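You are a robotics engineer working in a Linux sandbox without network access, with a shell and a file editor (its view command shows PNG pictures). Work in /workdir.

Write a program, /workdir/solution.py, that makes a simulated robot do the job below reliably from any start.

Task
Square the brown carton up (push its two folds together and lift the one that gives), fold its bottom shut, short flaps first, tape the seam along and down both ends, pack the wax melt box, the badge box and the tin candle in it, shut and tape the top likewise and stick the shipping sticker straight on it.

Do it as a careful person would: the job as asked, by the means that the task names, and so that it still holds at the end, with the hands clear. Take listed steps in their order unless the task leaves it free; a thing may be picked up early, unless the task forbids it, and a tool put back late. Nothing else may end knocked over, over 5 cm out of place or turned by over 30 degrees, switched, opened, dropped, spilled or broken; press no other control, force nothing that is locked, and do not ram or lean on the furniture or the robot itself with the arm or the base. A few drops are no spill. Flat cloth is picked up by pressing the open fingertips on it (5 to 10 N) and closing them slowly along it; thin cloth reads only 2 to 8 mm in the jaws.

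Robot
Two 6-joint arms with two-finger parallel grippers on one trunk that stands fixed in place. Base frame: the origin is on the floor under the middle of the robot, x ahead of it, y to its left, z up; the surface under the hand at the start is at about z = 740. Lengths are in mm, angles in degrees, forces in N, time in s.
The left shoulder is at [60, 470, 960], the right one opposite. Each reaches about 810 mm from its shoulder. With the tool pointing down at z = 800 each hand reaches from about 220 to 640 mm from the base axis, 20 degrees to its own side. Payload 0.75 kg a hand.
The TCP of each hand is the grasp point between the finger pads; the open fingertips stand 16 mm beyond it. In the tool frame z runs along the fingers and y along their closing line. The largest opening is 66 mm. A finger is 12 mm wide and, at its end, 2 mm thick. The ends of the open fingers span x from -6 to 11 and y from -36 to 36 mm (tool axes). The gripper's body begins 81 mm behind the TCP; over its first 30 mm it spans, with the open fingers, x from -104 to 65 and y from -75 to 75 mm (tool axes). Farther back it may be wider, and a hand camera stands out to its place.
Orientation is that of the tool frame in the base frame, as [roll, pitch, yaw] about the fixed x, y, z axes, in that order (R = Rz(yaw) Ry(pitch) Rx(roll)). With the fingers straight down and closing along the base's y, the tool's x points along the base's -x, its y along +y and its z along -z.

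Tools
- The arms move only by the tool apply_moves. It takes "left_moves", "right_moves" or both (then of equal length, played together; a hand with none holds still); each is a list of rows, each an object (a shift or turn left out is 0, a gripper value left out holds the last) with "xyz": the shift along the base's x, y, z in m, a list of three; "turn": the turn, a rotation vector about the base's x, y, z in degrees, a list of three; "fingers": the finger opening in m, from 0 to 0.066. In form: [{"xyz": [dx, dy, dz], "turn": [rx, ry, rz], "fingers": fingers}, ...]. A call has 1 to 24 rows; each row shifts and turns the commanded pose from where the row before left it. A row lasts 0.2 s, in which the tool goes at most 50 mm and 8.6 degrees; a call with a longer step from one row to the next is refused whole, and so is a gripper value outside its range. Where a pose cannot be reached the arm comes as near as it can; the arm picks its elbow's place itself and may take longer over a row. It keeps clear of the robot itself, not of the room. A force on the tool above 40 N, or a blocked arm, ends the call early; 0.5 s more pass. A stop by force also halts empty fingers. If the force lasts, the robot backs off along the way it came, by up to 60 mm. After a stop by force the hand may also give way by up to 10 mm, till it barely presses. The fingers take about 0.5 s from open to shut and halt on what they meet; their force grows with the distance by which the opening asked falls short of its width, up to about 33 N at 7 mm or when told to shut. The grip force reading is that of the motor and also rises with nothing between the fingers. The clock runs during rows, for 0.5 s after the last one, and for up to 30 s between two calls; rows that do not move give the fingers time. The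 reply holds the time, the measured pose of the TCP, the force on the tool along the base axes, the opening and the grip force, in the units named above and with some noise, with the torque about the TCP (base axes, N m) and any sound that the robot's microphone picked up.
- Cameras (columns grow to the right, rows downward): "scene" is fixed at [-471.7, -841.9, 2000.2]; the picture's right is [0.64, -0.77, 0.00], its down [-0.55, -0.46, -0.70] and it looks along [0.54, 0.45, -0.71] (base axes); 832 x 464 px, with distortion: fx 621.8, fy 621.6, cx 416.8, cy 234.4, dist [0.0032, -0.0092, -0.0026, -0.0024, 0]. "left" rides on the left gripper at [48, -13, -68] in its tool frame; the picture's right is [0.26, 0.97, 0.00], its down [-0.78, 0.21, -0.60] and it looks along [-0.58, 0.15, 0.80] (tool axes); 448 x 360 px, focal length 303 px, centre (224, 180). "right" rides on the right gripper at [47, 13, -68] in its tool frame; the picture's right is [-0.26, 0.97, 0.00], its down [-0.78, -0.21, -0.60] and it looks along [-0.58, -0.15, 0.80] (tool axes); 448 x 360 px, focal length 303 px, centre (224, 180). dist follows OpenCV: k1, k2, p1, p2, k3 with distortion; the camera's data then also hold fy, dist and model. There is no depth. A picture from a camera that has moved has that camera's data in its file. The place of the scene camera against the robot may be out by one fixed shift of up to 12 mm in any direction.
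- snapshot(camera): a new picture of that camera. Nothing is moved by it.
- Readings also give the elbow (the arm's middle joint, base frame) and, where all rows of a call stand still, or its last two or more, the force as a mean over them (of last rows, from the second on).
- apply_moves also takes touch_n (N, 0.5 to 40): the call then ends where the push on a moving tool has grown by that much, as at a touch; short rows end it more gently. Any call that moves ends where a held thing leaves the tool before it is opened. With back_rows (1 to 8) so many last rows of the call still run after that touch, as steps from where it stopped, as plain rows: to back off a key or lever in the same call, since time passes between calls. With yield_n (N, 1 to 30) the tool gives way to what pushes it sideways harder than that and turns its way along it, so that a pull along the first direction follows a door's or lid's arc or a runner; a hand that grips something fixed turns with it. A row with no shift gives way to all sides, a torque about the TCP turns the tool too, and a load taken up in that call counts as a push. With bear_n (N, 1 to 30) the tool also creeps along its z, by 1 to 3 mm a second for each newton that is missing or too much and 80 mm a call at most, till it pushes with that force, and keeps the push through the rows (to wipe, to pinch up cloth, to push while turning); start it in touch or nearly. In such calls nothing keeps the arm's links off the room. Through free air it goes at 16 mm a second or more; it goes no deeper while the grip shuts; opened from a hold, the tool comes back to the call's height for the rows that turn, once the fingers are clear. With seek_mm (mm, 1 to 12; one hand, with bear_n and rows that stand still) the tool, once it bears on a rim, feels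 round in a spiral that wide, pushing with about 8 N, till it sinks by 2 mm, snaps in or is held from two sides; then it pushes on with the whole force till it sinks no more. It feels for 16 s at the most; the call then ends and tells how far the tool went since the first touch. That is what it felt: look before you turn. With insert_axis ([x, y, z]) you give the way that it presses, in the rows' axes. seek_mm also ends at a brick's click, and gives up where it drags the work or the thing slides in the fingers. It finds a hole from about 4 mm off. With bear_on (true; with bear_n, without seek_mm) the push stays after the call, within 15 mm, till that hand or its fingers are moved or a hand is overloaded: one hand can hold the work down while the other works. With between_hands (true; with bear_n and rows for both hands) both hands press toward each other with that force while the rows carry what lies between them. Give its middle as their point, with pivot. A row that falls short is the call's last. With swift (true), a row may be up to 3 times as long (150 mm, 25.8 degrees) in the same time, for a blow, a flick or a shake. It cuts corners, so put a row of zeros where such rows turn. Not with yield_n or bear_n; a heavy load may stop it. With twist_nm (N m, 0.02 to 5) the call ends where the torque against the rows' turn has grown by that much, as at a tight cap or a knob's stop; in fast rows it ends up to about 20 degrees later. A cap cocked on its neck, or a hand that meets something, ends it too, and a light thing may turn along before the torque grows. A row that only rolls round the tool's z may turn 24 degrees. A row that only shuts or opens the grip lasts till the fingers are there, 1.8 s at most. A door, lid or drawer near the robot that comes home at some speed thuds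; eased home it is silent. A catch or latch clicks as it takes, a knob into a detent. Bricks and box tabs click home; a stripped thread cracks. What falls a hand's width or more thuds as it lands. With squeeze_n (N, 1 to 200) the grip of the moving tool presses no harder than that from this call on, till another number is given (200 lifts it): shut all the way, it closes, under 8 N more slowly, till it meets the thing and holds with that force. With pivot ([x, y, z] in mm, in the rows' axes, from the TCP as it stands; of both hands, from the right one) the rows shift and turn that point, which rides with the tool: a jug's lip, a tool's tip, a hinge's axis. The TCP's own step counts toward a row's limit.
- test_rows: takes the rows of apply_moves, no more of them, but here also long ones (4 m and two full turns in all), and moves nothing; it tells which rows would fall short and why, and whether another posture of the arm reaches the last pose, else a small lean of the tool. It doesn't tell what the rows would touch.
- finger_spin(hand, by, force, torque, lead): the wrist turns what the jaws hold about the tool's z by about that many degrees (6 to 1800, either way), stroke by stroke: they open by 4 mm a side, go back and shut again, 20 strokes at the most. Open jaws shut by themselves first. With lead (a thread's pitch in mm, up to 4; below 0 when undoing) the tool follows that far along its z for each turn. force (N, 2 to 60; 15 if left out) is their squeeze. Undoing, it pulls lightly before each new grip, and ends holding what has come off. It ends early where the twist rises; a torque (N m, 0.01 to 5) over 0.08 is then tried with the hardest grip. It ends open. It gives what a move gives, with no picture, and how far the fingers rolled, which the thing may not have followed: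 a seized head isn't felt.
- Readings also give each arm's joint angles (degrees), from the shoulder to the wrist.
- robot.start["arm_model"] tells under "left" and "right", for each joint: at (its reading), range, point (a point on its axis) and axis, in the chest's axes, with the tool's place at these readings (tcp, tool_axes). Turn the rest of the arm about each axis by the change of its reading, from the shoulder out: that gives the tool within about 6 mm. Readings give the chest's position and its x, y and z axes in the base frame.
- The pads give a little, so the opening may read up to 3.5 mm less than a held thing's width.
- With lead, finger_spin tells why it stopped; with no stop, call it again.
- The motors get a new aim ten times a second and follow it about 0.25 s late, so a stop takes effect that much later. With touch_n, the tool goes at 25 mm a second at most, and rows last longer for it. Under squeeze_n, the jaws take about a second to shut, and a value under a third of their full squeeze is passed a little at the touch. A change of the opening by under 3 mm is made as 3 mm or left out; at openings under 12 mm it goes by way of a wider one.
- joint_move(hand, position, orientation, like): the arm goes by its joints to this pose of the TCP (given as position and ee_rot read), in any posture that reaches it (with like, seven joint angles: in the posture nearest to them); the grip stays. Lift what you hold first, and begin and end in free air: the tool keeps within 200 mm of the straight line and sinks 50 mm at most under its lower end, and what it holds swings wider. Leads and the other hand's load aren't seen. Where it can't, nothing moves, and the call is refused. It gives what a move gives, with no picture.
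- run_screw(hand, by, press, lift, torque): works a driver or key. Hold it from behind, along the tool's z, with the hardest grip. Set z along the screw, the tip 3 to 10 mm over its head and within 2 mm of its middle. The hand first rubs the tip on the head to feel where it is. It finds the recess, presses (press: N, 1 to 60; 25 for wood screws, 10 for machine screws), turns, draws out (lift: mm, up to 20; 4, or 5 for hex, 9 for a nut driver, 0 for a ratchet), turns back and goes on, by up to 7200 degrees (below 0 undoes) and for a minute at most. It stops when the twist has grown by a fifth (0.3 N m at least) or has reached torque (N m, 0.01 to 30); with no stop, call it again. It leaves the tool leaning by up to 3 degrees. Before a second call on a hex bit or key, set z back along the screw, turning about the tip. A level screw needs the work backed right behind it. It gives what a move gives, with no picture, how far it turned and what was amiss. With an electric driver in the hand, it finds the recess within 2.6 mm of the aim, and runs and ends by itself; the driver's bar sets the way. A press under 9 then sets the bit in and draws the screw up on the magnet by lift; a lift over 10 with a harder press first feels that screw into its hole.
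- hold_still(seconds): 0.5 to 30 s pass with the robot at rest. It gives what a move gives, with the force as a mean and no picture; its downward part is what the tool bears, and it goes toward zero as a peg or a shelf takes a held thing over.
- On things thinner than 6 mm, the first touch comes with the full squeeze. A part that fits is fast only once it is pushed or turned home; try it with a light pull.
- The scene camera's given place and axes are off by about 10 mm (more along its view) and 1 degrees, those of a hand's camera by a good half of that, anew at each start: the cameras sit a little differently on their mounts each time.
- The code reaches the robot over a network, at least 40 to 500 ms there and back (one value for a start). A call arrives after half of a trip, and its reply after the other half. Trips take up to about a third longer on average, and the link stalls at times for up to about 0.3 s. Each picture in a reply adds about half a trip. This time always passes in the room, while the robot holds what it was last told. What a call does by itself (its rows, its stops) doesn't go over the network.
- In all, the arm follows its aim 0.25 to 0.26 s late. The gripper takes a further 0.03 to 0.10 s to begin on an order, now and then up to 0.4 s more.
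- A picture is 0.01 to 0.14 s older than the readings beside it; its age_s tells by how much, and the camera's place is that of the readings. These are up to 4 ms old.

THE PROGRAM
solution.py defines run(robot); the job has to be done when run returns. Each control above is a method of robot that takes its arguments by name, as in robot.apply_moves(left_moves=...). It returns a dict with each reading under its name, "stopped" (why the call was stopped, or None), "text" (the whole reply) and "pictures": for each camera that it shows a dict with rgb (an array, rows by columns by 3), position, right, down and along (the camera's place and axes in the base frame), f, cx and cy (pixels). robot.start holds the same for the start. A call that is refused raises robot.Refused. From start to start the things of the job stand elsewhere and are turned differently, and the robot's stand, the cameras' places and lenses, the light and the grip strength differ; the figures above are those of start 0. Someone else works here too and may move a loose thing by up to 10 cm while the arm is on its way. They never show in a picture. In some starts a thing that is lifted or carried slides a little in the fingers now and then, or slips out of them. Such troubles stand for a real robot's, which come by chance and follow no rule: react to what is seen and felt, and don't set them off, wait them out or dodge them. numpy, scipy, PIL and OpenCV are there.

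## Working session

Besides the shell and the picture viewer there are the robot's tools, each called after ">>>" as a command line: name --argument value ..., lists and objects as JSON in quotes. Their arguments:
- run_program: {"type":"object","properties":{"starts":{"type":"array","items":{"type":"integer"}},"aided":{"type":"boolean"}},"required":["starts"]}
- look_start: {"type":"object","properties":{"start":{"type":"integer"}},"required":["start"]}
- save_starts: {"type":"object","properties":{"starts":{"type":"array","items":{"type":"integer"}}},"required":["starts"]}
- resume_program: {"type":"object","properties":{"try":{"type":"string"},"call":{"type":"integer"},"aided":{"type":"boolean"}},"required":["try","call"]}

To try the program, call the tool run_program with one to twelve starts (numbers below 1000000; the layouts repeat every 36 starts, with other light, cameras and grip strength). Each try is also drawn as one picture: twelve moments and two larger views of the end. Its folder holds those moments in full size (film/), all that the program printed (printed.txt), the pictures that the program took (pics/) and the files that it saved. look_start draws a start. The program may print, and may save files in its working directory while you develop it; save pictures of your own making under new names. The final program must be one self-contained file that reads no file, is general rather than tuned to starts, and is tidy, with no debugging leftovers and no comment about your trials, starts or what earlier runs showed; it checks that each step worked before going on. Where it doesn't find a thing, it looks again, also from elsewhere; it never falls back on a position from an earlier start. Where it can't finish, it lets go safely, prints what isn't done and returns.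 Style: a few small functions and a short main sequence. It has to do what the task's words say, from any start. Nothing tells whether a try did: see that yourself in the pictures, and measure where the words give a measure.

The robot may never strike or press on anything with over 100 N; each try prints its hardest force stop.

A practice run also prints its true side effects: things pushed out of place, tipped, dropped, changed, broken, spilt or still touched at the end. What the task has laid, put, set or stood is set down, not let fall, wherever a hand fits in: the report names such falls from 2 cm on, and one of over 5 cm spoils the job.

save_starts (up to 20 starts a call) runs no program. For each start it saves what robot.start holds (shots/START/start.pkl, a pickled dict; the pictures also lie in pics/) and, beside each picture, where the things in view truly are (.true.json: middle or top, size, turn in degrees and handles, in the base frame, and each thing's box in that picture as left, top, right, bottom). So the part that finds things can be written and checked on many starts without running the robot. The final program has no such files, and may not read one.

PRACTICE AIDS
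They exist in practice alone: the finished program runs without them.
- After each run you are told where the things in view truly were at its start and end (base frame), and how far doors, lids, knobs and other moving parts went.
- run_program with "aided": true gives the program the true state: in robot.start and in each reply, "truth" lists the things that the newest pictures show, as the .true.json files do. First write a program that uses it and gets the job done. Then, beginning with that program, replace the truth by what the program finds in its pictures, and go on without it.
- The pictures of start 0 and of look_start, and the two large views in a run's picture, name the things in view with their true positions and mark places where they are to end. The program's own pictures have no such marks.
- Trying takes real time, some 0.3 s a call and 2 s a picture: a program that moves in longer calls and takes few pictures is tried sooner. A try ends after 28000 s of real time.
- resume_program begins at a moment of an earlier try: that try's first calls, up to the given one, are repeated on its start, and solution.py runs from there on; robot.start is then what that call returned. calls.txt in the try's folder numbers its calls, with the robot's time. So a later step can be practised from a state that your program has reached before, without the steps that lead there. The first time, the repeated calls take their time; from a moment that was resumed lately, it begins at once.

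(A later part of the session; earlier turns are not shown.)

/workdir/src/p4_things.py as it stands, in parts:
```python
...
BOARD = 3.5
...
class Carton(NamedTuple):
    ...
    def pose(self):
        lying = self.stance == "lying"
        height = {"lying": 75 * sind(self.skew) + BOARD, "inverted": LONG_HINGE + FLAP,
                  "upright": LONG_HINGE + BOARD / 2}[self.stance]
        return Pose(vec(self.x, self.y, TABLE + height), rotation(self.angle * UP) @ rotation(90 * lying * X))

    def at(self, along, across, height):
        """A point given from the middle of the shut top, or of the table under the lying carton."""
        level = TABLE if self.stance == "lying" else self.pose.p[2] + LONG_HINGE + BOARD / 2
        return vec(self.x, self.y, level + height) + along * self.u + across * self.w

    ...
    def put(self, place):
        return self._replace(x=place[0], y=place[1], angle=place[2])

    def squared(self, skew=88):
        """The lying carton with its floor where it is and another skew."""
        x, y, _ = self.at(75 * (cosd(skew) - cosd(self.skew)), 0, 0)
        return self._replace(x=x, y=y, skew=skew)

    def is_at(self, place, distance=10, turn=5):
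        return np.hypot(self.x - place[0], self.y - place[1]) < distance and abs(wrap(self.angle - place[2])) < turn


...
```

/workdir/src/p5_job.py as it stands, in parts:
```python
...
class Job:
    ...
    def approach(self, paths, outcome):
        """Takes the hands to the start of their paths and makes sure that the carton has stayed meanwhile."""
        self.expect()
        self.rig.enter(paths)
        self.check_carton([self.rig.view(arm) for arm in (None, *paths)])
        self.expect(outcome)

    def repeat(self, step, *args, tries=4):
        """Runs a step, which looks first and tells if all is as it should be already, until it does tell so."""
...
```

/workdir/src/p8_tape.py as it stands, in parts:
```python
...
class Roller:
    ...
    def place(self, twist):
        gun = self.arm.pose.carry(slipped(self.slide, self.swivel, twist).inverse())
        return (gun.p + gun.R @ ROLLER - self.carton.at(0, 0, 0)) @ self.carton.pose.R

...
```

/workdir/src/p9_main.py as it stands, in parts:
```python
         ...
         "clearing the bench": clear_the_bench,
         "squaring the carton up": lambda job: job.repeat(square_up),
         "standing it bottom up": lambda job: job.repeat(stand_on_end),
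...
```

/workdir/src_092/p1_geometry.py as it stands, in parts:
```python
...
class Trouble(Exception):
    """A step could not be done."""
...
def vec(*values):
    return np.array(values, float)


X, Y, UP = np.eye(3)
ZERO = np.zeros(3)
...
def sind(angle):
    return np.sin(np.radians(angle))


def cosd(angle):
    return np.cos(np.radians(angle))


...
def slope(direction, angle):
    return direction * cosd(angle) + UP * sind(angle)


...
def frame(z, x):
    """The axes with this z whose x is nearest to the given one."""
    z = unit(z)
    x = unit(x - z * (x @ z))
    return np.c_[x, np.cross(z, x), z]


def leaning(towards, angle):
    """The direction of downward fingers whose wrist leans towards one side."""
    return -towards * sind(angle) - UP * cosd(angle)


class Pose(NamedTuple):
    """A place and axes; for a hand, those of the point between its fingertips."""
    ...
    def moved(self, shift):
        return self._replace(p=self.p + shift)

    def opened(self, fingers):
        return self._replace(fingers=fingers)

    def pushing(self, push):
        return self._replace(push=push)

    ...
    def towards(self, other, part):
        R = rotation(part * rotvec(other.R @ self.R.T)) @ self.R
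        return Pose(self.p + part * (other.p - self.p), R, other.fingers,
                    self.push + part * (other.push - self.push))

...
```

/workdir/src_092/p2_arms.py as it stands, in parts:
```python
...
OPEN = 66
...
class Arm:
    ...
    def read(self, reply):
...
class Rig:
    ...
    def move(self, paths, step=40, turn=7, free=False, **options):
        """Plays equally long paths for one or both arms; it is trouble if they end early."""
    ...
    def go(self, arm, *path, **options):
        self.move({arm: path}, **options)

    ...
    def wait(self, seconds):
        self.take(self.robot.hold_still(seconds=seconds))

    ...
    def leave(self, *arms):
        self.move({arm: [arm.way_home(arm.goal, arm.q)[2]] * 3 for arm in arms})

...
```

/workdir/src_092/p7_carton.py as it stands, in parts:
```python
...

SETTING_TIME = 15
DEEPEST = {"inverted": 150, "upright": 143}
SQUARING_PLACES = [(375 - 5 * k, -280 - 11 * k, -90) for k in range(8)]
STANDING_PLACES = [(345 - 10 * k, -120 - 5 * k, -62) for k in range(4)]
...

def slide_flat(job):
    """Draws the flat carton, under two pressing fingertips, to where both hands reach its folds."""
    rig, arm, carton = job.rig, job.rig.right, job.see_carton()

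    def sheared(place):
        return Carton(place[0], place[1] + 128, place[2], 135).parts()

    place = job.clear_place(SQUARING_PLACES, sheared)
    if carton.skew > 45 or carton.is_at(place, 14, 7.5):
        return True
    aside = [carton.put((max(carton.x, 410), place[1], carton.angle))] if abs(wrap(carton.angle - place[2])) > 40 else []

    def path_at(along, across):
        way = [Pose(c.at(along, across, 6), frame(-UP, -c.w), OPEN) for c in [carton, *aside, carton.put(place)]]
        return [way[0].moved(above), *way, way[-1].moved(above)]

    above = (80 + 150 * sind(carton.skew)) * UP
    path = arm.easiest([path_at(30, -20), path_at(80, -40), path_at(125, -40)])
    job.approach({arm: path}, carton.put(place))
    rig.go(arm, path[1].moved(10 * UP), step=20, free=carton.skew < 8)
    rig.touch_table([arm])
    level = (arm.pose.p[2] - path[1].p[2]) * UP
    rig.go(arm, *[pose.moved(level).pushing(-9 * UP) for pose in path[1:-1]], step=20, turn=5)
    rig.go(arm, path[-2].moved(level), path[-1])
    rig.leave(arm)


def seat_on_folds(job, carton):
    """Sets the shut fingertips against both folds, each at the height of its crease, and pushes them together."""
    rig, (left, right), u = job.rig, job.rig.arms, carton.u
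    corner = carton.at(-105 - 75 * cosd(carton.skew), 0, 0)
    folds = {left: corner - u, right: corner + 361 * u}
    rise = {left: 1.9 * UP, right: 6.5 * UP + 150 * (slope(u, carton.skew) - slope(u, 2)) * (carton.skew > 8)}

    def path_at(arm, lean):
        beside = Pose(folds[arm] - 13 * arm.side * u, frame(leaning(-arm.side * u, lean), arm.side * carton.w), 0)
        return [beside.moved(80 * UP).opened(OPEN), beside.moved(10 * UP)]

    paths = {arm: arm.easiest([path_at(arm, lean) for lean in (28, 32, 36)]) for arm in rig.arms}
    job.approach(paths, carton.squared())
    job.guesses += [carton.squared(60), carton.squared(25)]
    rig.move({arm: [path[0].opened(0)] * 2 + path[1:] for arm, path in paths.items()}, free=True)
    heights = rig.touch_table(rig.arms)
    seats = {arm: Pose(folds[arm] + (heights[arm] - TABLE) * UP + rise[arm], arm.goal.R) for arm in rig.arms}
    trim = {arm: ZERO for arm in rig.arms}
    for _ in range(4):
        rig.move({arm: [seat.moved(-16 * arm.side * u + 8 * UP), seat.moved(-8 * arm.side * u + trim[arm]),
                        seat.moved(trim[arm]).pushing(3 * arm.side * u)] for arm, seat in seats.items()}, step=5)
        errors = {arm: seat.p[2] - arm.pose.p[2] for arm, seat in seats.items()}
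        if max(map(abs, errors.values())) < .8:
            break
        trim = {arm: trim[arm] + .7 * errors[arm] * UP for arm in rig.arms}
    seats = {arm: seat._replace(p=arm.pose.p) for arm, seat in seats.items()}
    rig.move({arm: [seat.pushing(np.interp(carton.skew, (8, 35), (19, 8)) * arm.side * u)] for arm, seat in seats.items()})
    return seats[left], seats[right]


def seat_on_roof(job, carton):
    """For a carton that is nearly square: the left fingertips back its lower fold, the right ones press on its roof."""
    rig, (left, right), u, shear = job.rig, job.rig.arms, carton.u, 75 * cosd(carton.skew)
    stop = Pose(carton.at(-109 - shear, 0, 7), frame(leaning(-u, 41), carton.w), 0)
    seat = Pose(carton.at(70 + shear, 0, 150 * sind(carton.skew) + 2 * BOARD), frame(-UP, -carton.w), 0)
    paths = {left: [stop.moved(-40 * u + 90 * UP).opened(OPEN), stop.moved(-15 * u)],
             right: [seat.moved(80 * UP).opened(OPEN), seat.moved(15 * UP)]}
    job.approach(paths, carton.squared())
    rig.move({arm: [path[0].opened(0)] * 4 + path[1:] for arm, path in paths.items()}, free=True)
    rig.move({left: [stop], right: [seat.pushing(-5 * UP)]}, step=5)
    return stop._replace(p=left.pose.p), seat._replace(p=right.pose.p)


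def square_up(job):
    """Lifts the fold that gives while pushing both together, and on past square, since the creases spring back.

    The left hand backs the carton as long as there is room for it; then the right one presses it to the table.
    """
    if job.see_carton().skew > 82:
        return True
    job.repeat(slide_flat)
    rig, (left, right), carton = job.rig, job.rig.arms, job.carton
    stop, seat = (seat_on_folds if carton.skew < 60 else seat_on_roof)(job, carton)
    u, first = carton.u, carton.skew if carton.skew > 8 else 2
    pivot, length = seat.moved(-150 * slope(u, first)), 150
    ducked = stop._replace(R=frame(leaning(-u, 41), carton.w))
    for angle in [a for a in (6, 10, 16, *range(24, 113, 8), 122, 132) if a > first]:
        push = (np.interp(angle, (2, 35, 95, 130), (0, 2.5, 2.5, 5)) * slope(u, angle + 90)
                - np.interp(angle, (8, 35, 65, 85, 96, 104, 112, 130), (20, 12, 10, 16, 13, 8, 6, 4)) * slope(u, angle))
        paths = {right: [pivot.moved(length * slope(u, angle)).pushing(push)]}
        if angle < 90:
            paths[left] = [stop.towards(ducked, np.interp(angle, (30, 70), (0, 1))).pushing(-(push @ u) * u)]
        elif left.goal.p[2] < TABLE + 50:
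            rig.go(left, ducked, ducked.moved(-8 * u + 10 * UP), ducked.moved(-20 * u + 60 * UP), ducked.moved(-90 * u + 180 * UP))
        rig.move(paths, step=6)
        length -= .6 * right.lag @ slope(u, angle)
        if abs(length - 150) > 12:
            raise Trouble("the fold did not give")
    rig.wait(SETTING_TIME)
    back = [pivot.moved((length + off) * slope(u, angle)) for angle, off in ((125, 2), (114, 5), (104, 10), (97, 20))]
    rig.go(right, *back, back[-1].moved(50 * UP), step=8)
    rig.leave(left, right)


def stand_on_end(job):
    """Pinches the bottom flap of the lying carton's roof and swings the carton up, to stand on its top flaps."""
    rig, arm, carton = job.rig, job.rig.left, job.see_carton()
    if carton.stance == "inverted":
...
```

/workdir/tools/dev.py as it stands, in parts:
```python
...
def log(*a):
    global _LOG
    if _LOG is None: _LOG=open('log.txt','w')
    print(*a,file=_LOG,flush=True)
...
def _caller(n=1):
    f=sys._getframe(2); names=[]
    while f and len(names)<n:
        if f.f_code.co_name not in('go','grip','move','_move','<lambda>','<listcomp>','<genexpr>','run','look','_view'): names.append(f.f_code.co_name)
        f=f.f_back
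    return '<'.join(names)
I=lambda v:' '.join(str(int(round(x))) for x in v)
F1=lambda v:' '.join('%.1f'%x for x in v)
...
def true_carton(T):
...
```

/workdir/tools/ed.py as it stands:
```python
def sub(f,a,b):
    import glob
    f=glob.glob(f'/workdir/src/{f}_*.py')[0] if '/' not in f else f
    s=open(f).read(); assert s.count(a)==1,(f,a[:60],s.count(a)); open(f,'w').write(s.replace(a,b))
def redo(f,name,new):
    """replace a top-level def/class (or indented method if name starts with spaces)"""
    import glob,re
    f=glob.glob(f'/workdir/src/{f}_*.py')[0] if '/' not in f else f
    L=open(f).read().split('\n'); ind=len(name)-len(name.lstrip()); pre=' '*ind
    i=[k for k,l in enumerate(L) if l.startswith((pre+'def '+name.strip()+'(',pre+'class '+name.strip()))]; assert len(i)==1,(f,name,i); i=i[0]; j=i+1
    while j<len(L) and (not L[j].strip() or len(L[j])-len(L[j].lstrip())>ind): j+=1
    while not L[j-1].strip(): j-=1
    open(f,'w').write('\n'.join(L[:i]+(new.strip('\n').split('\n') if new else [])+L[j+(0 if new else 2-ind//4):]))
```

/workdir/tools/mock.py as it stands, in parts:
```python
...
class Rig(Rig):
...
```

```bash
cd /workdir; cat > /tmp/e3.py <<'E'
exec(open('/workdir/tools/ed.py').read())
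sub('p7','''def slide_flat(job):''','''def push_back(job, place):
    """For a carton that has come up but sprung away: the right fingertips push it back by its upper fold."""
    rig, arm, carton, u = job.rig, job.rig.right, job.carton, job.carton.u
    distance = place[1] + 75 * (1 - cosd(carton.skew)) - carton.y
    if distance < 30:
        return True
    fold = Pose(carton.at(108 + 75 * cosd(carton.skew), 0, 150 * sind(carton.skew) - 15), frame(leaning(u, 15), -carton.w), OPEN)
    path = [fold.moved(along * u + up * UP) for along, up in ((25, 70), (25, 0), (-distance, 0), (25 - distance, 70))]
    job.approach({arm: path}, carton.put((*carton.at(-distance, 0, 0)[:2], carton.angle)))
    rig.go(arm, *path[1:], step=15)
    rig.leave(arm)


def slide_flat(job):''')
sub('p7','''    if carton.skew > 45 or carton.is_at(place, 14, 7.5):
        return True
''','''    if carton.skew > 45:
        return push_back(job, place)
    if carton.is_at(place, 14, 7.5):
        return True
''')
sub('p7','* (carton.skew > 8)}','* (carton.skew > 4)}')
sub('p7','''    seats = {arm: seat._replace(p=arm.pose.p) for arm, seat in seats.items()}
''','''    seats = {arm: seat._replace(p=vec(*arm.pose.p[:2], arm.goal.p[2])) for arm, seat in seats.items()}
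''')
redo('p7','seat_on_roof','''
def seat_on_roof(job, carton):
    """A carton that is nearly square needs no backing: the right fingertips press on its roof."""
    rig, arm = job.rig, job.rig.right
    seat = Pose(carton.at(70 + 75 * cosd(carton.skew), 0, 150 * sind(carton.skew) + 2 * BOARD), frame(-UP, -carton.w), 0)
    above = seat.moved(80 * UP)
    job.approach({arm: [above.opened(OPEN), seat]}, carton.squared())
    rig.go(arm, *[above] * 4, seat.moved(15 * UP), free=True)
    rig.go(arm, seat.pushing(-5 * UP), step=5)
    return None, seat._replace(p=arm.pose.p)
''')
redo('p7','square_up','''
def square_up(job):
    """Lifts the fold that gives while pushing both together, and on past square, since the creases spring back.

    The left hand backs the carton as long as there is room for it; then the right one presses it to the table.
    """
    job.repeat(slide_flat)
    rig, (left, right), carton = job.rig, job.rig.arms, job.carton
    if carton.skew > 82:
        return True
    stop, seat = (seat_on_folds if carton.skew < 65 else seat_on_roof)(job, carton)
    u, first = carton.u, carton.skew if carton.skew > 4 else 2
    pivot, length = seat.moved(-150 * slope(u, first)), 150
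    for angle in [a for a in (6, 10, 16, *range(24, 113, 8), 122, OVERBEND) if a > first]:
        if angle == 96:
            rig.go(right, right.goal.moved(-2 * UP))
            if stop:
                back = ((0, 0), (8, 10), (20, 60), (90, 180))
                rig.go(left, *[left.goal.pushing(ZERO).moved(-along * u + up * UP) for along, up in back])
        push = (np.interp(angle, (2, 35, 95, 130), (0, 2.5, 2.5, 5)) * slope(u, angle + 90)
                - np.interp(angle, (8, 35, 65, 85, 96, 104, 112, 130), (20, 12, 10, 16, 13, 8, 6, 4)) * slope(u, angle))
        paths = {right: [pivot.moved(length * slope(u, angle)).pushing(push)]}
        if stop and angle < 90:
            ducked = stop.towards(stop._replace(R=frame(leaning(-u, 41), carton.w)), np.interp(angle, (30, 70), (0, 1)))
            paths[left] = [ducked.pushing(-(push @ u) * u - np.interp(angle, (10, 24), (0, 3)) * UP)]
        rig.move(paths, step=6)
        length -= .6 * right.lag @ slope(u, angle)
        if abs(length - 150) > 12:
            raise Trouble("the fold did not give")
    rig.wait(SETTING_TIME)
    back = [pivot.moved((length + off) * slope(u, angle)) for angle, off in ((125, 2), (114, 5), (104, 10), (97, 20))]
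    rig.go(right, *back, back[-1].moved(50 * UP), step=8)
    rig.leave(left, right)
''')
sub('p7','SETTING_TIME = 15\n','SETTING_TIME = 15\nOVERBEND = 132\n')
E
python3 /tmp/e3.py; sed -n '/^class Pose/,/^def /p' src/p1_geometry.py; cat tools/bd
```

```text
class Pose(NamedTuple):
    """A place and axes; for a hand, those of the point between its fingertips."""
    p: np.ndarray
    R: np.ndarray
    fingers: float = None
    push: np.ndarray = ZERO

    def moved(self, shift):
        return self._replace(p=self.p + shift)

    def opened(self, fingers):
        return self._replace(fingers=fingers)

    def pushing(self, push):
        return self._replace(push=push)

    def carry(self, local):
        return Pose(self.p + self.R @ local.p, self.R @ local.R)

    def inverse(self):
        return Pose(-self.R.T @ self.p, self.R.T)

    def towards(self, other, part):
        R = rotation(part * rotvec(other.R @ self.R.T)) @ self.R
        return Pose(self.p + part * (other.p - self.p), R, other.fingers,
                    self.push + part * (other.push - self.push))

    def steps_to(self, other, shift, turn):
        need = max(norm(other.p - self.p) / shift, norm(rotvec(other.R @ self.R.T)) / turn,
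                   norm(other.push - self.push) / 3)
        return max(1, int(np.ceil(need - 1e-6)))


def on_table(x, y, angle, height=0):
#!/usr/bin/env python3
# bd [last=STEP] [from=RUN:STEP[:ASSTEP]] [x=file]
import sys,glob,pickle
o=dict(a.split('=') for a in sys.argv[1:]); st=first=None
if 'from' in o:
    r,first,*as_=o['from'].split(':'); d=sorted(glob.glob(f'/workdir/runs/{r}*'))[0]; st=pickle.load(open(d+'/states.pkl','rb'))[first]; first=(as_ or [first])[0]; print('resume',d.split('/')[-1],'call',st[0])
s=''.join(open(f).read() for f in sorted(glob.glob('/workdir/src/p*.py')))
s+=f"\nSTATE={st!r}\nFIRST={first!r}\nLAST={o.get('last')!r}\nLATER={o.get('later')}\n"+open('/workdir/tools/dev.py').read()
if 'x' in o: s+=open(f"/workdir/tools/{o['x']}.py").read()
compile(s,'solution.py','exec'); open('/workdir/solution.py','w').write(s)
```

```bash
cd /workdir; cat > tools/sq.py <<'E'

def _tr(rig,tag):
    rig.robot.snapshot(camera='scene'); log('   @',tag,true_carton(rig.robot.truth))
_m3=Rig.move; _w3=Rig.wait
def _move3(s,paths,*a,**k):
    sq=_caller()=='square_up'
    if sq and len(paths)==1 and s.right in paths and len(paths[s.right])==5:
        for p in paths[s.right]: _m3(s,{s.right:[p]},*a,**k); _tr(s,'back')
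        return
    _m3(s,paths,*a,**k)
    if sq and s.right.pose.p[2]>840 and (s.left not in paths or s.right not in paths): _tr(s,'step')
Rig.move=_move3
def _wait3(s,t):
    for d in (2,5,t-7): _w3(s,d); _tr(s,'hold '+F1(s.right.pose.p)+' F '+I(s.right.force))
Rig.wait=_wait3
E
sed -i "s/'move','_move',/'move','_move','_move3',/" tools/dev.py; tools/bd last=stand x=sq; python3 tools/mock.py 0 2>&1 | tail -5 | cut -c1-200
```

```text
0 5s 
    turn_over place [ 330 -130    2] 0 
```

>>> run_program --starts '[0,15,34,20,1,2,4,6,7,9,10,11]' --aided true

```text
start 0: the program ran to its end; ended at 270 s after 194 calls; force stops 0; side effects: none; picture: runs/093_start0/film.png
truly, at the start (base frame, mm): brown carton middle [358.0, -149.0, 742.0], turned -79.0 degrees; wax melt box middle [340.0, 203.0, 756.0], turned -85.0 degrees; brown carton inside top [314.0, -157.0, 818.0], turned -79.0 degrees; badge box middle [248.0, 177.0, 754.0], turned 1.0 degrees; tin candle middle [279.0, 95.0, 758.0], turned -152.0 degrees; shipping sticker middle [473.0, 146.0, 815.0], turned -103.0 degrees; brown carton left wall middle [352.0, -119.0, 748.0], turned to 2.0 degrees (shut 90.0, open 0.0); brown carton back wall middle [386.0, -296.0, 751.0], turned to 178.0 degrees (shut 90.0, open 0.0); brown carton front top flap middle [445.0, -131.0, 742.0], turned to 0.0 degrees (shut 90.0, open 0.0); brown carton left top flap middle [435.0, -103.0, 748.0], turned to 0.0 degrees (shut 90.0, open 0.0); brown carton front bottom flap middle [270.0, -166.0, 742.0], turned to 0.0 degrees (shut 90.0, open 0.0); brown carton left bottom flap middle [268.0, -135.0, 748.0], turned to 0.0 degrees (shut 90.0, open 0.0); brown carton back top flap middle [474.0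, -279.0, 751.0], turned to 0.0 degrees (shut 90.0, open 0.0); brown carton back bottom flap middle [299.0, -313.0, 751.0], turned to 0.0 degrees (shut 90.0, open 0.0); label feeder middle [498.0, 141.0, 777.0], turned -103.0 degrees; red tape gun middle [506.0, -491.0, 769.0], turned -8.0 degrees
truly, at the end (base frame, mm): brown carton middle [270.0, -162.0, 866.0], turned -62.0 degrees; wax melt box middle [340.0, 203.0, 756.0], turned -85.0 degrees; brown carton inside top [338.0, -126.0, 911.0], turned -62.0 degrees; badge box middle [248.0, 177.0, 754.0], turned 1.0 degrees; tin candle middle [265.0, 285.0, 758.0], turned 10.0 degrees; shipping sticker middle [473.0, 146.0, 815.0], turned -103.0 degrees; brown carton right bottom flap middle [388.0, -220.0, 951.0], turned to -0.0 degrees (shut 90.0, open 0.0); brown carton left bottom flap middle [288.0, -31.0, 951.0], turned to 0.0 degrees (shut 90.0, open 0.0); brown carton front bottom flap middle [270.0, -162.0, 955.0], turned to 0.2 degrees (shut 90.0, open 0.0); brown carton right wall middle [388.0, -220.0, 866.0], turned to 90.5 degrees (shut 90.0, open 0.0); brown carton back bottom flap middle [407.0, -88.0, 955.0], turned to -2.1 degrees (shut 90.0, open 0.0); brown carton left wall middle [288.0, -31.0, 866.0], turned to 90.5 degrees (shut 90.0, open 0.0); brown carton right top flap middle [388.0, -220.0, 782.0], turned to 0.1 degrees (shut 90.0, open 0.0); brown carton back wall middle [405.0, -89.0, 866.0], turned to 89.5 degrees (shut 90.0, open 0.0); label feeder middle [498.0, 141.0, 777.0], turned -103.0 degrees; brown carton left top flap middle [288.0, -31.0, 782.0], turned to 0.0 degrees (shut 90.0, open 0.0)
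truly, parts that move: brown carton left wall turns from 90 (shut) to 0 (open) degrees: 2 at the start, 2 to 135 on the way, 90.5 at the end; brown carton back wall turns from 90 (shut) to 0 (open) degrees: 178 at the start, 45 to 178 on the way, 89.5 at the end; brown carton front top flap turns from 90 (shut) to 0 (open) degrees: 0 at the start, 0 to 1.3 on the way, 1.3 at the end; brown carton left top flap turns from 90 (shut) to 0 (open) degrees: 0 at the start, 0 to 0 on the way, 0 at the end; brown carton front bottom flap turns from 90 (shut) to 0 (open) degrees: 0 at the start, 0 to 0.2 on the way, 0.2 at the end; brown carton left bottom flap turns from 90 (shut) to 0 (open) degrees: 0 at the start, 0 to 0 on the way, 0 at the end; brown carton back top flap turns from 90 (shut) to 0 (open) degrees: 0 at the start, 0 to 0.1 on the way, 0.1 at the end; brown carton back bottom flap turns from 90 (shut) to 0 (open) degrees: 0 at the start, -9 to 0 on the way, -2.1 at the end

start 15: the program ran to its end; ended at 512 s after 348 calls; force stops 0; side effects: none; picture: runs/093_start15/film.png
truly, at the start (base frame, mm): brown carton middle [420.0, -110.0, 742.0], turned -67.0 degrees; wax melt box middle [483.0, 145.0, 756.0], turned -74.0 degrees; brown carton inside top [379.0, -128.0, 818.0], turned -67.0 degrees; badge box middle [383.0, 142.0, 754.0], turned -103.0 degrees; tin candle middle [537.0, 324.0, 758.0], turned 15.0 degrees; shipping sticker middle [630.0, 154.0, 815.0], turned -74.0 degrees; brown carton left bottom flap middle [330.0, -116.0, 748.0], turned to 0.0 degrees (shut 90.0, open 0.0); brown carton left wall middle [408.0, -82.0, 748.0], turned to 2.0 degrees (shut 90.0, open 0.0); brown carton front bottom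 flap middle [338.0, -145.0, 742.0], turned to 0.0 degrees (shut 90.0, open 0.0); brown carton left top flap middle [486.0, -49.0, 748.0], turned to 0.0 degrees (shut 90.0, open 0.0); brown carton front top flap middle [501.0, -75.0, 742.0], turned to 0.0 degrees (shut 90.0, open 0.0); brown carton back bottom flap middle [397.0, -283.0, 751.0], turned to 0.0 degrees (shut 90.0, open 0.0); brown carton back wall middle [479.0, -248.0, 751.0], turned to 178.0 degrees (shut 90.0, open 0.0); brown carton right bottom flap middle [413.0, -309.0, 744.0], turned to -0.0 degrees (shut 90.0, open 0.0); brown carton right wall middle [491.0, -276.0, 744.0], turned to 2.0 degrees (shut 90.0, open 0.0); brown carton back top flap middle [560.0, -213.0, 751.0], turned to 0.0 degrees (shut 90.0, open 0.0)
truly, at the end (base frame, mm): brown carton middle [276.0, -153.0, 866.0], turned -64.0 degrees; wax melt box middle [440.0, 287.0, 756.0], turned 135.0 degrees; brown carton inside top [345.0, -119.0, 911.0], turned -64.0 degrees; badge box middle [369.0, 221.0, 754.0], turned -100.0 degrees; tin candle middle [537.0, 324.0, 758.0], turned 15.0 degrees; shipping sticker middle [630.0, 154.0, 815.0], turned -74.0 degrees; brown carton right bottom flap middle [392.0, -216.0, 951.0], turned to -0.0 degrees (shut 90.0, open 0.0); brown carton left bottom flap middle [299.0, -24.0, 951.0], turned to 0.0 degrees (shut 90.0, open 0.0); brown carton front bottom flap middle [276.0, -152.0, 955.0], turned to 0.5 degrees (shut 90.0, open 0.0); brown carton right wall middle [392.0, -216.0, 866.0], turned to 88.9 degrees (shut 90.0, open 0.0); brown carton left wall middle [299.0, -24.0, 866.0], turned to 88.9 degrees (shut 90.0, open 0.0); brown carton back bottom flap middle [416.0, -87.0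, 955.0], turned to -1.7 degrees (shut 90.0, open 0.0); brown carton right top flap middle [392.0, -216.0, 782.0], turned to -0.0 degrees (shut 90.0, open 0.0); brown carton back wall middle [415.0, -88.0, 866.0], turned to 91.1 degrees (shut 90.0, open 0.0); brown carton left top flap middle [299.0, -24.0, 782.0], turned to 0.0 degrees (shut 90.0, open 0.0); brown carton front top flap middle [276.0, -152.0, 778.0], turned to 1.4 degrees (shut 90.0, open 0.0)
truly, parts that move: brown carton left bottom flap turns from 90 (shut) to 0 (open) degrees: 0 at the start, 0 to 0 on the way, 0 at the end; brown carton left wall turns from 90 (shut) to 0 (open) degrees: 2 at the start, 2 to 135 on the way, 88.9 at the end; brown carton front bottom flap turns from 90 (shut) to 0 (open) degrees: 0 at the start, 0 to 0.5 on the way, 0.5 at the end; brown carton left top flap turns from 90 (shut) to 0 (open) degrees: 0 at the start, 0 to 0 on the way, 0 at the end; brown carton front top flap turns from 90 (shut) to 0 (open) degrees: 0 at the start, 0 to 1.4 on the way, 1.4 at the end; brown carton back bottom flap turns from 90 (shut) to 0 (open) degrees: 0 at the start, -14.5 to 0 on the way, -1.7 at the end; brown carton back wall turns from 90 (shut) to 0 (open) degrees: 178 at the start, 45 to 178 on the way, 91.1 at the end; brown carton right bottom flap turns from 90 (shut) to 0 (open) degrees: -0 at the start, -0 to -0 on the way, -0 at the end

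start 34: the program ran to its end; ended at 352 s after 262 calls; force stops 0; side effects: none; picture: runs/093_start34/film.png
truly, at the start (base frame, mm): wax melt box middle [346.0, 175.0, 756.0], turned -127.0 degrees; brown carton inside top [371.0, -219.0, 818.0], turned -76.0 degrees; badge box middle [502.0, 0.0, 754.0], turned -100.0 degrees; tin candle middle [406.0, 11.0, 758.0], turned -114.0 degrees; shipping sticker middle [613.0, 97.0, 815.0], turned -113.0 degrees; brown carton left bottom flap middle [325.0, -200.0, 748.0], turned to 0.0 degrees (shut 90.0, open 0.0); brown carton left wall middle [407.0, -179.0, 748.0], turned to 2.0 degrees (shut 90.0, open 0.0); brown carton front bottom flap middle [328.0, -230.0, 742.0], turned to 0.0 degrees (shut 90.0, open 0.0); brown carton left top flap middle [490.0, -159.0, 748.0], turned to 0.0 degrees (shut 90.0, open 0.0); brown carton front top flap middle [501.0, -187.0, 742.0], turned to 0.0 degrees (shut 90.0, open 0.0); brown carton back bottom flap middle [364.0, -375.0, 751.0], turned to 0.0 degrees (shut 90.0, open 0.0); brown carton back wall middle [450.0, -354.0, 751.0], turned to 178.0 degrees (shut 90.0, open 0.0); brown carton right bottom flap middle [375.0, -404.0, 744.0], turned to -0.0 degrees (shut 90.0, open 0.0); brown carton right wall middle [458.0, -384.0, 744.0], turned to 2.0 degrees (shut 90.0, open 0.0); brown carton back top flap middle [537.0, -333.0, 751.0], turned to 0.0 degrees (shut 90.0, open 0.0); brown carton right top flap middle [540.0, -363.0, 744.0], turned to -0.0 degrees (shut 90.0, open 0.0)
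truly, at the end (base frame, mm): brown carton middle [273.0, -151.0, 866.0], turned -62.0 degrees; brown carton inside top [341.0, -115.0, 911.0], turned -62.0 degrees; tin candle middle [443.0, 259.0, 758.0], turned 26.0 degrees; shipping sticker middle [613.0, 97.0, 815.0], turned -113.0 degrees; brown carton right bottom flap middle [391.0, -210.0, 951.0], turned to 0.0 degrees (shut 90.0, open 0.0); brown carton left bottom flap middle [291.0, -20.0, 951.0], turned to -0.0 degrees (shut 90.0, open 0.0); brown carton front bottom flap middle [273.0, -151.0, 955.0], turned to 0.2 degrees (shut 90.0, open 0.0); brown carton right wall middle [391.0, -210.0, 866.0], turned to 90.0 degrees (shut 90.0, open 0.0); brown carton back bottom flap middle [410.0, -79.0, 955.0], turned to -1.5 degrees (shut 90.0, open 0.0); brown carton left wall middle [291.0, -20.0, 866.0], turned to 90.0 degrees (shut 90.0, open 0.0); brown carton right top flap middle [391.0, -210.0, 782.0], turned to -0.0 degrees (shut 90.0, open 0.0); brown carton back wall middle [409.0, -79.0, 866.0], turned to 90.0 degrees (shut 90.0, open 0.0); brown carton left top flap middle [291.0, -20.0, 782.0], turned to 0.0 degrees (shut 90.0, open 0.0); brown carton front top flap middle [274.0, -150.0, 778.0], turned to 1.3 degrees (shut 90.0, open 0.0); red tape gun middle [421.0, -644.0, 769.0], turned 5.0 degrees; brown carton back top flap middle [409.0, -79.0, 778.0], turned to 0.2 degrees (shut 90.0, open 0.0)
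truly, parts that move: brown carton left bottom flap turns from 90 (shut) to 0 (open) degrees: 0 at the start, 0 to 0 on the way, -0 at the end; brown carton left wall turns from 90 (shut) to 0 (open) degrees: 2 at the start, 2 to 135 on the way, 90 at the end; brown carton front bottom flap turns from 90 (shut) to 0 (open) degrees: 0 at the start, 0 to 0.2 on the way, 0.2 at the end; brown carton left top flap turns from 90 (shut) to 0 (open) degrees: 0 at the start, 0 to 0 on the way, 0 at the end; brown carton front top flap turns from 90 (shut) to 0 (open) degrees: 0 at the start, 0 to 1.3 on the way, 1.3 at the end; brown carton back bottom flap turns from 90 (shut) to 0 (open) degrees: 0 at the start, -9.9 to 0.1 on the way, -1.5 at the end; brown carton back wall turns from 90 (shut) to 0 (open) degrees: 178 at the start, 45 to 178 on the way, 90 at the end; brown carton right bottom flap turns from 90 (shut) to 0 (open) degrees: -0 at the start, -0 to -0 on the way, 0 at the end

start 20: the program ran to its end; ended at 343 s after 202 calls; force stops 0; side effects: none; picture: runs/093_start20/film.png
truly, at the start (base frame, mm): wax melt box middle [396.0, -19.0, 756.0], turned 7.0 degrees; brown carton inside top [384.0, -310.0, 818.0], turned -26.0 degrees; badge box middle [286.0, 143.0, 754.0], turned 109.0 degrees; tin candle middle [395.0, 162.0, 758.0], turned 23.0 degrees; shipping sticker middle [525.0, 4.0, 815.0], turned -88.0 degrees; brown carton back bottom flap middle [499.0, -417.0, 751.0], turned to 0.0 degrees (shut 90.0, open 0.0); brown carton front bottom flap middle [364.0, -350.0, 742.0], turned to 0.0 degrees (shut 90.0, open 0.0); red tape gun middle [454.0, -571.0, 769.0], turned 19.0 degrees; brown carton left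 bottom flap middle [339.0, -333.0, 748.0], turned to 0.0 degrees (shut 90.0, open 0.0); brown carton back wall middle [538.0, -337.0, 751.0], turned to 178.0 degrees (shut 90.0, open 0.0); label feeder middle [551.0, 5.0, 777.0], turned -88.0 degrees; brown carton left top flap middle [415.0, -181.0, 748.0], turned to 0.0 degrees (shut 90.0, open 0.0); brown carton left wall middle [377.0, -257.0, 748.0], turned to 2.0 degrees (shut 90.0, open 0.0); brown carton front top flap middle [444.0, -191.0, 742.0], turned to 0.0 degrees (shut 90.0, open 0.0); brown carton back top flap middle [578.0, -258.0, 751.0], turned to 0.0 degrees (shut 90.0, open 0.0)
truly, at the end (base frame, mm): brown carton middle [274.0, -161.0, 866.0], turned -62.0 degrees; wax melt box middle [408.0, 248.0, 756.0], turned 0.0 degrees; brown carton inside top [342.0, -125.0, 911.0], turned -62.0 degrees; badge box middle [299.0, 177.0, 754.0], turned 90.0 degrees; shipping sticker middle [525.0, 4.0, 815.0], turned -88.0 degrees; brown carton right bottom flap middle [392.0, -218.0, 951.0], turned to -0.0 degrees (shut 90.0, open 0.0); brown carton front bottom flap middle [274.0, -161.0, 955.0], turned to 0.1 degrees (shut 90.0, open 0.0); brown carton left bottom flap middle [291.0, -30.0, 951.0], turned to 0.0 degrees (shut 90.0, open 0.0); brown carton right wall middle [392.0, -218.0, 866.0], turned to 90.4 degrees (shut 90.0, open 0.0); brown carton back bottom flap middle [410.0, -87.0, 955.0], turned to -1.5 degrees (shut 90.0, open 0.0); brown carton left wall middle [291.0, -30.0, 866.0], turned to 90.4 degrees (shut 90.0, open 0.0); brown carton right top flap middle [392.0, -218.0, 782.0], turned to -0.0 degrees (shut 90.0, open 0.0); brown carton back wall middle [409.0, -87.0, 866.0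], turned to 89.6 degrees (shut 90.0, open 0.0); brown carton front top flap middle [275.0, -161.0, 778.0], turned to 1.3 degrees (shut 90.0, open 0.0); brown carton left top flap middle [291.0, -30.0, 782.0], turned to 0.0 degrees (shut 90.0, open 0.0); red tape gun middle [422.0, -648.0, 769.0], turned 7.0 degrees
truly, parts that move: brown carton back bottom flap turns from 90 (shut) to 0 (open) degrees: 0 at the start, -7.1 to 0 on the way, -1.5 at the end; brown carton front bottom flap turns from 90 (shut) to 0 (open) degrees: 0 at the start, 0 to 0.1 on the way, 0.1 at the end; brown carton left bottom flap turns from 90 (shut) to 0 (open) degrees: 0 at the start, 0 to 0 on the way, 0 at the end; brown carton back wall turns from 90 (shut) to 0 (open) degrees: 178 at the start, 45 to 178 on the way, 89.6 at the end; brown carton left top flap turns from 90 (shut) to 0 (open) degrees: 0 at the start, 0 to 0 on the way, 0 at the end; brown carton left wall turns from 90 (shut) to 0 (open) degrees: 2 at the start, 2 to 135 on the way, 90.4 at the end; brown carton front top flap turns from 90 (shut) to 0 (open) degrees: 0 at the start, 0 to 1.4 on the way, 1.3 at the end; brown carton back top flap turns from 90 (shut) to 0 (open) degrees: 0 at the start, 0 to 0.2 on the way, 0.2 at the end

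start 1: the program ran to its end; ended at 368 s after 251 calls; force stops 0; side effects: none; picture: runs/093_start1/film.png
truly, at the start (base frame, mm): brown carton middle [478.0, -95.0, 742.0], turned -95.0 degrees; wax melt box middle [263.0, -47.0, 756.0], turned -89.0 degrees; brown carton inside top [434.0, -91.0, 818.0], turned -95.0 degrees; badge box middle [343.0, 236.0, 754.0], turned -71.0 degrees; tin candle middle [316.0, 120.0, 758.0], turned -171.0 degrees; shipping sticker middle [466.0, 189.0, 815.0], turned -69.0 degrees; label feeder middle [490.0, 198.0, 777.0], turned -69.0 degrees; brown carton front bottom flap middle [390.0, -87.0, 742.0], turned to 0.0 degrees (shut 90.0, open 0.0); brown carton left bottom flap middle [397.0, -58.0, 748.0], turned to 0.0 degrees (shut 90.0, open 0.0); brown carton back bottom flap middle [376.0, -237.0, 751.0], turned to 0.0 degrees (shut 90.0, open 0.0); brown carton left wall middle [481.0, -65.0, 748.0], turned to 2.0 degrees (shut 90.0, open 0.0); brown carton back wall middle [465.0, -245.0, 751.0], turned to 178.0 degrees (shut 90.0, open 0.0); brown carton left top flap middle [566.0, -73.0, 748.0], turned to 0.0 degrees (shut 90.0, open 0.0); brown carton front top flap middle [567.0, -103.0, 742.0], turned to 0.0 degrees (shut 90.0, open 0.0); brown carton back top flap middle [553.0, -253.0, 751.0], turned to 0.0 degrees (shut 90.0, open 0.0)
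truly, at the end (base frame, mm): brown carton middle [272.0, -152.0, 866.0], turned -62.0 degrees; brown carton inside top [339.0, -115.0, 911.0], turned -62.0 degrees; badge box middle [343.0, 236.0, 754.0], turned -71.0 degrees; tin candle middle [263.0, 183.0, 758.0], turned -22.0 degrees; shipping sticker middle [466.0, 189.0, 815.0], turned -69.0 degrees; brown carton right bottom flap middle [389.0, -208.0, 951.0], turned to -0.0 degrees (shut 90.0, open 0.0); brown carton left bottom flap middle [288.0, -20.0, 951.0], turned to 0.0 degrees (shut 90.0, open 0.0); brown carton front bottom flap middle [272.0, -152.0, 955.0], turned to 0.4 degrees (shut 90.0, open 0.0); brown carton right wall middle [389.0, -208.0, 866.0], turned to 91.1 degrees (shut 90.0, open 0.0); brown carton back bottom flap middle [407.0, -75.0, 955.0], turned to -2.1 degrees (shut 90.0, open 0.0); brown carton left wall middle [288.0, -20.0, 866.0], turned to 91.1 degrees (shut 90.0, open 0.0); brown carton right top flap middle [389.0, -208.0, 782.0], turned to -0.0 degrees (shut 90.0, open 0.0); brown carton back wall middle [405.0, -76.0, 866.0], turned to 88.9 degrees (shut 90.0, open 0.0); label feeder middle [490.0, 198.0, 777.0], turned -69.0 degrees; brown carton left top flap middle [288.0, -20.0, 782.0], turned to 0.0 degrees (shut 90.0, open 0.0); brown carton front top flap middle [272.0, -151.0, 778.0], turned to 1.3 degrees (shut 90.0, open 0.0)
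truly, parts that move: brown carton front bottom flap turns from 90 (shut) to 0 (open) degrees: 0 at the start, 0 to 0.4 on the way, 0.4 at the end; brown carton left bottom flap turns from 90 (shut) to 0 (open) degrees: 0 at the start, 0 to 0 on the way, 0 at the end; brown carton back bottom flap turns from 90 (shut) to 0 (open) degrees: 0 at the start, -15 to 0 on the way, -2.1 at the end; brown carton left wall turns from 90 (shut) to 0 (open) degrees: 2 at the start, 2 to 135 on the way, 91.1 at the end; brown carton back wall turns from 90 (shut) to 0 (open) degrees: 178 at the start, 45 to 178 on the way, 88.9 at the end; brown carton left top flap turns from 90 (shut) to 0 (open) degrees: 0 at the start, 0 to 0 on the way, 0 at the end; brown carton front top flap turns from 90 (shut) to 0 (open) degrees: 0 at the start, 0 to 1.3 on the way, 1.3 at the end; brown carton back top flap turns from 90 (shut) to 0 (open) degrees: 0 at the start, 0 to 0 on the way, 0 at the end

start 2: the program ran to its end; ended at 349 s after 213 calls; force stops 0; side effects: none; picture: runs/093_start2/film.png
truly, at the start (base frame, mm): wax melt box middle [347.0, 303.0, 756.0], turned -123.0 degrees; brown carton inside top [416.0, -90.0, 818.0], turned -90.0 degrees; badge box middle [337.0, 145.0, 754.0], turned 98.0 degrees; tin candle middle [448.0, 152.0, 758.0], turned -129.0 degrees; shipping sticker middle [539.0, 179.0, 815.0], turned -92.0 degrees; label feeder middle [565.0, 177.0, 777.0], turned -92.0 degrees; brown carton left bottom flap middle [375.0, -60.0, 748.0], turned to 0.0 degrees (shut 90.0, open 0.0); brown carton front bottom flap middle [371.0, -90.0, 742.0], turned to 0.0 degrees (shut 90.0, open 0.0); brown carton back bottom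 flap middle [372.0, -240.0, 751.0], turned to 0.0 degrees (shut 90.0, open 0.0); brown carton left wall middle [460.0, -60.0, 748.0], turned to 2.0 degrees (shut 90.0, open 0.0); brown carton right bottom flap middle [376.0, -270.0, 744.0], turned to -0.0 degrees (shut 90.0, open 0.0); brown carton back wall middle [461.0, -240.0, 751.0], turned to 178.0 degrees (shut 90.0, open 0.0); brown carton right wall middle [461.0, -270.0, 744.0], turned to 2.0 degrees (shut 90.0, open 0.0); brown carton left top flap middle [545.0, -60.0, 748.0], turned to 0.0 degrees (shut 90.0, open 0.0); brown carton front top flap middle [549.0, -90.0, 742.0], turned to 0.0 degrees (shut 90.0, open 0.0); brown carton back top flap middle [550.0, -240.0, 751.0], turned to 0.0 degrees (shut 90.0, open 0.0)
truly, at the end (base frame, mm): brown carton middle [268.0, -152.0, 866.0], turned -63.0 degrees; wax melt box middle [347.0, 303.0, 756.0], turned -123.0 degrees; brown carton inside top [337.0, -117.0, 911.0], turned -63.0 degrees; tin candle middle [445.0, 190.0, 758.0], turned 33.0 degrees; shipping sticker middle [539.0, 179.0, 815.0], turned -92.0 degrees; brown carton right bottom flap middle [384.0, -211.0, 951.0], turned to -0.0 degrees (shut 90.0, open 0.0); brown carton front bottom flap middle [269.0, -152.0, 955.0], turned to 0.8 degrees (shut 90.0, open 0.0); brown carton right wall middle [384.0, -211.0, 866.0], turned to 91.2 degrees (shut 90.0, open 0.0); brown carton left bottom flap middle [288.0, -21.0, 951.0], turned to 0.0 degrees (shut 90.0, open 0.0); brown carton back bottom flap middle [405.0, -79.0, 955.0], turned to -2.2 degrees (shut 90.0, open 0.0); brown carton left wall middle [288.0, -21.0, 866.0], turned to 91.2 degrees (shut 90.0, open 0.0); brown carton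 right top flap middle [384.0, -211.0, 782.0], turned to -0.0 degrees (shut 90.0, open 0.0); brown carton back wall middle [404.0, -80.0, 866.0], turned to 88.8 degrees (shut 90.0, open 0.0); brown carton front top flap middle [269.0, -152.0, 778.0], turned to 1.3 degrees (shut 90.0, open 0.0); brown carton left top flap middle [288.0, -21.0, 782.0], turned to 0.0 degrees (shut 90.0, open 0.0); label feeder middle [565.0, 177.0, 777.0], turned -92.0 degrees
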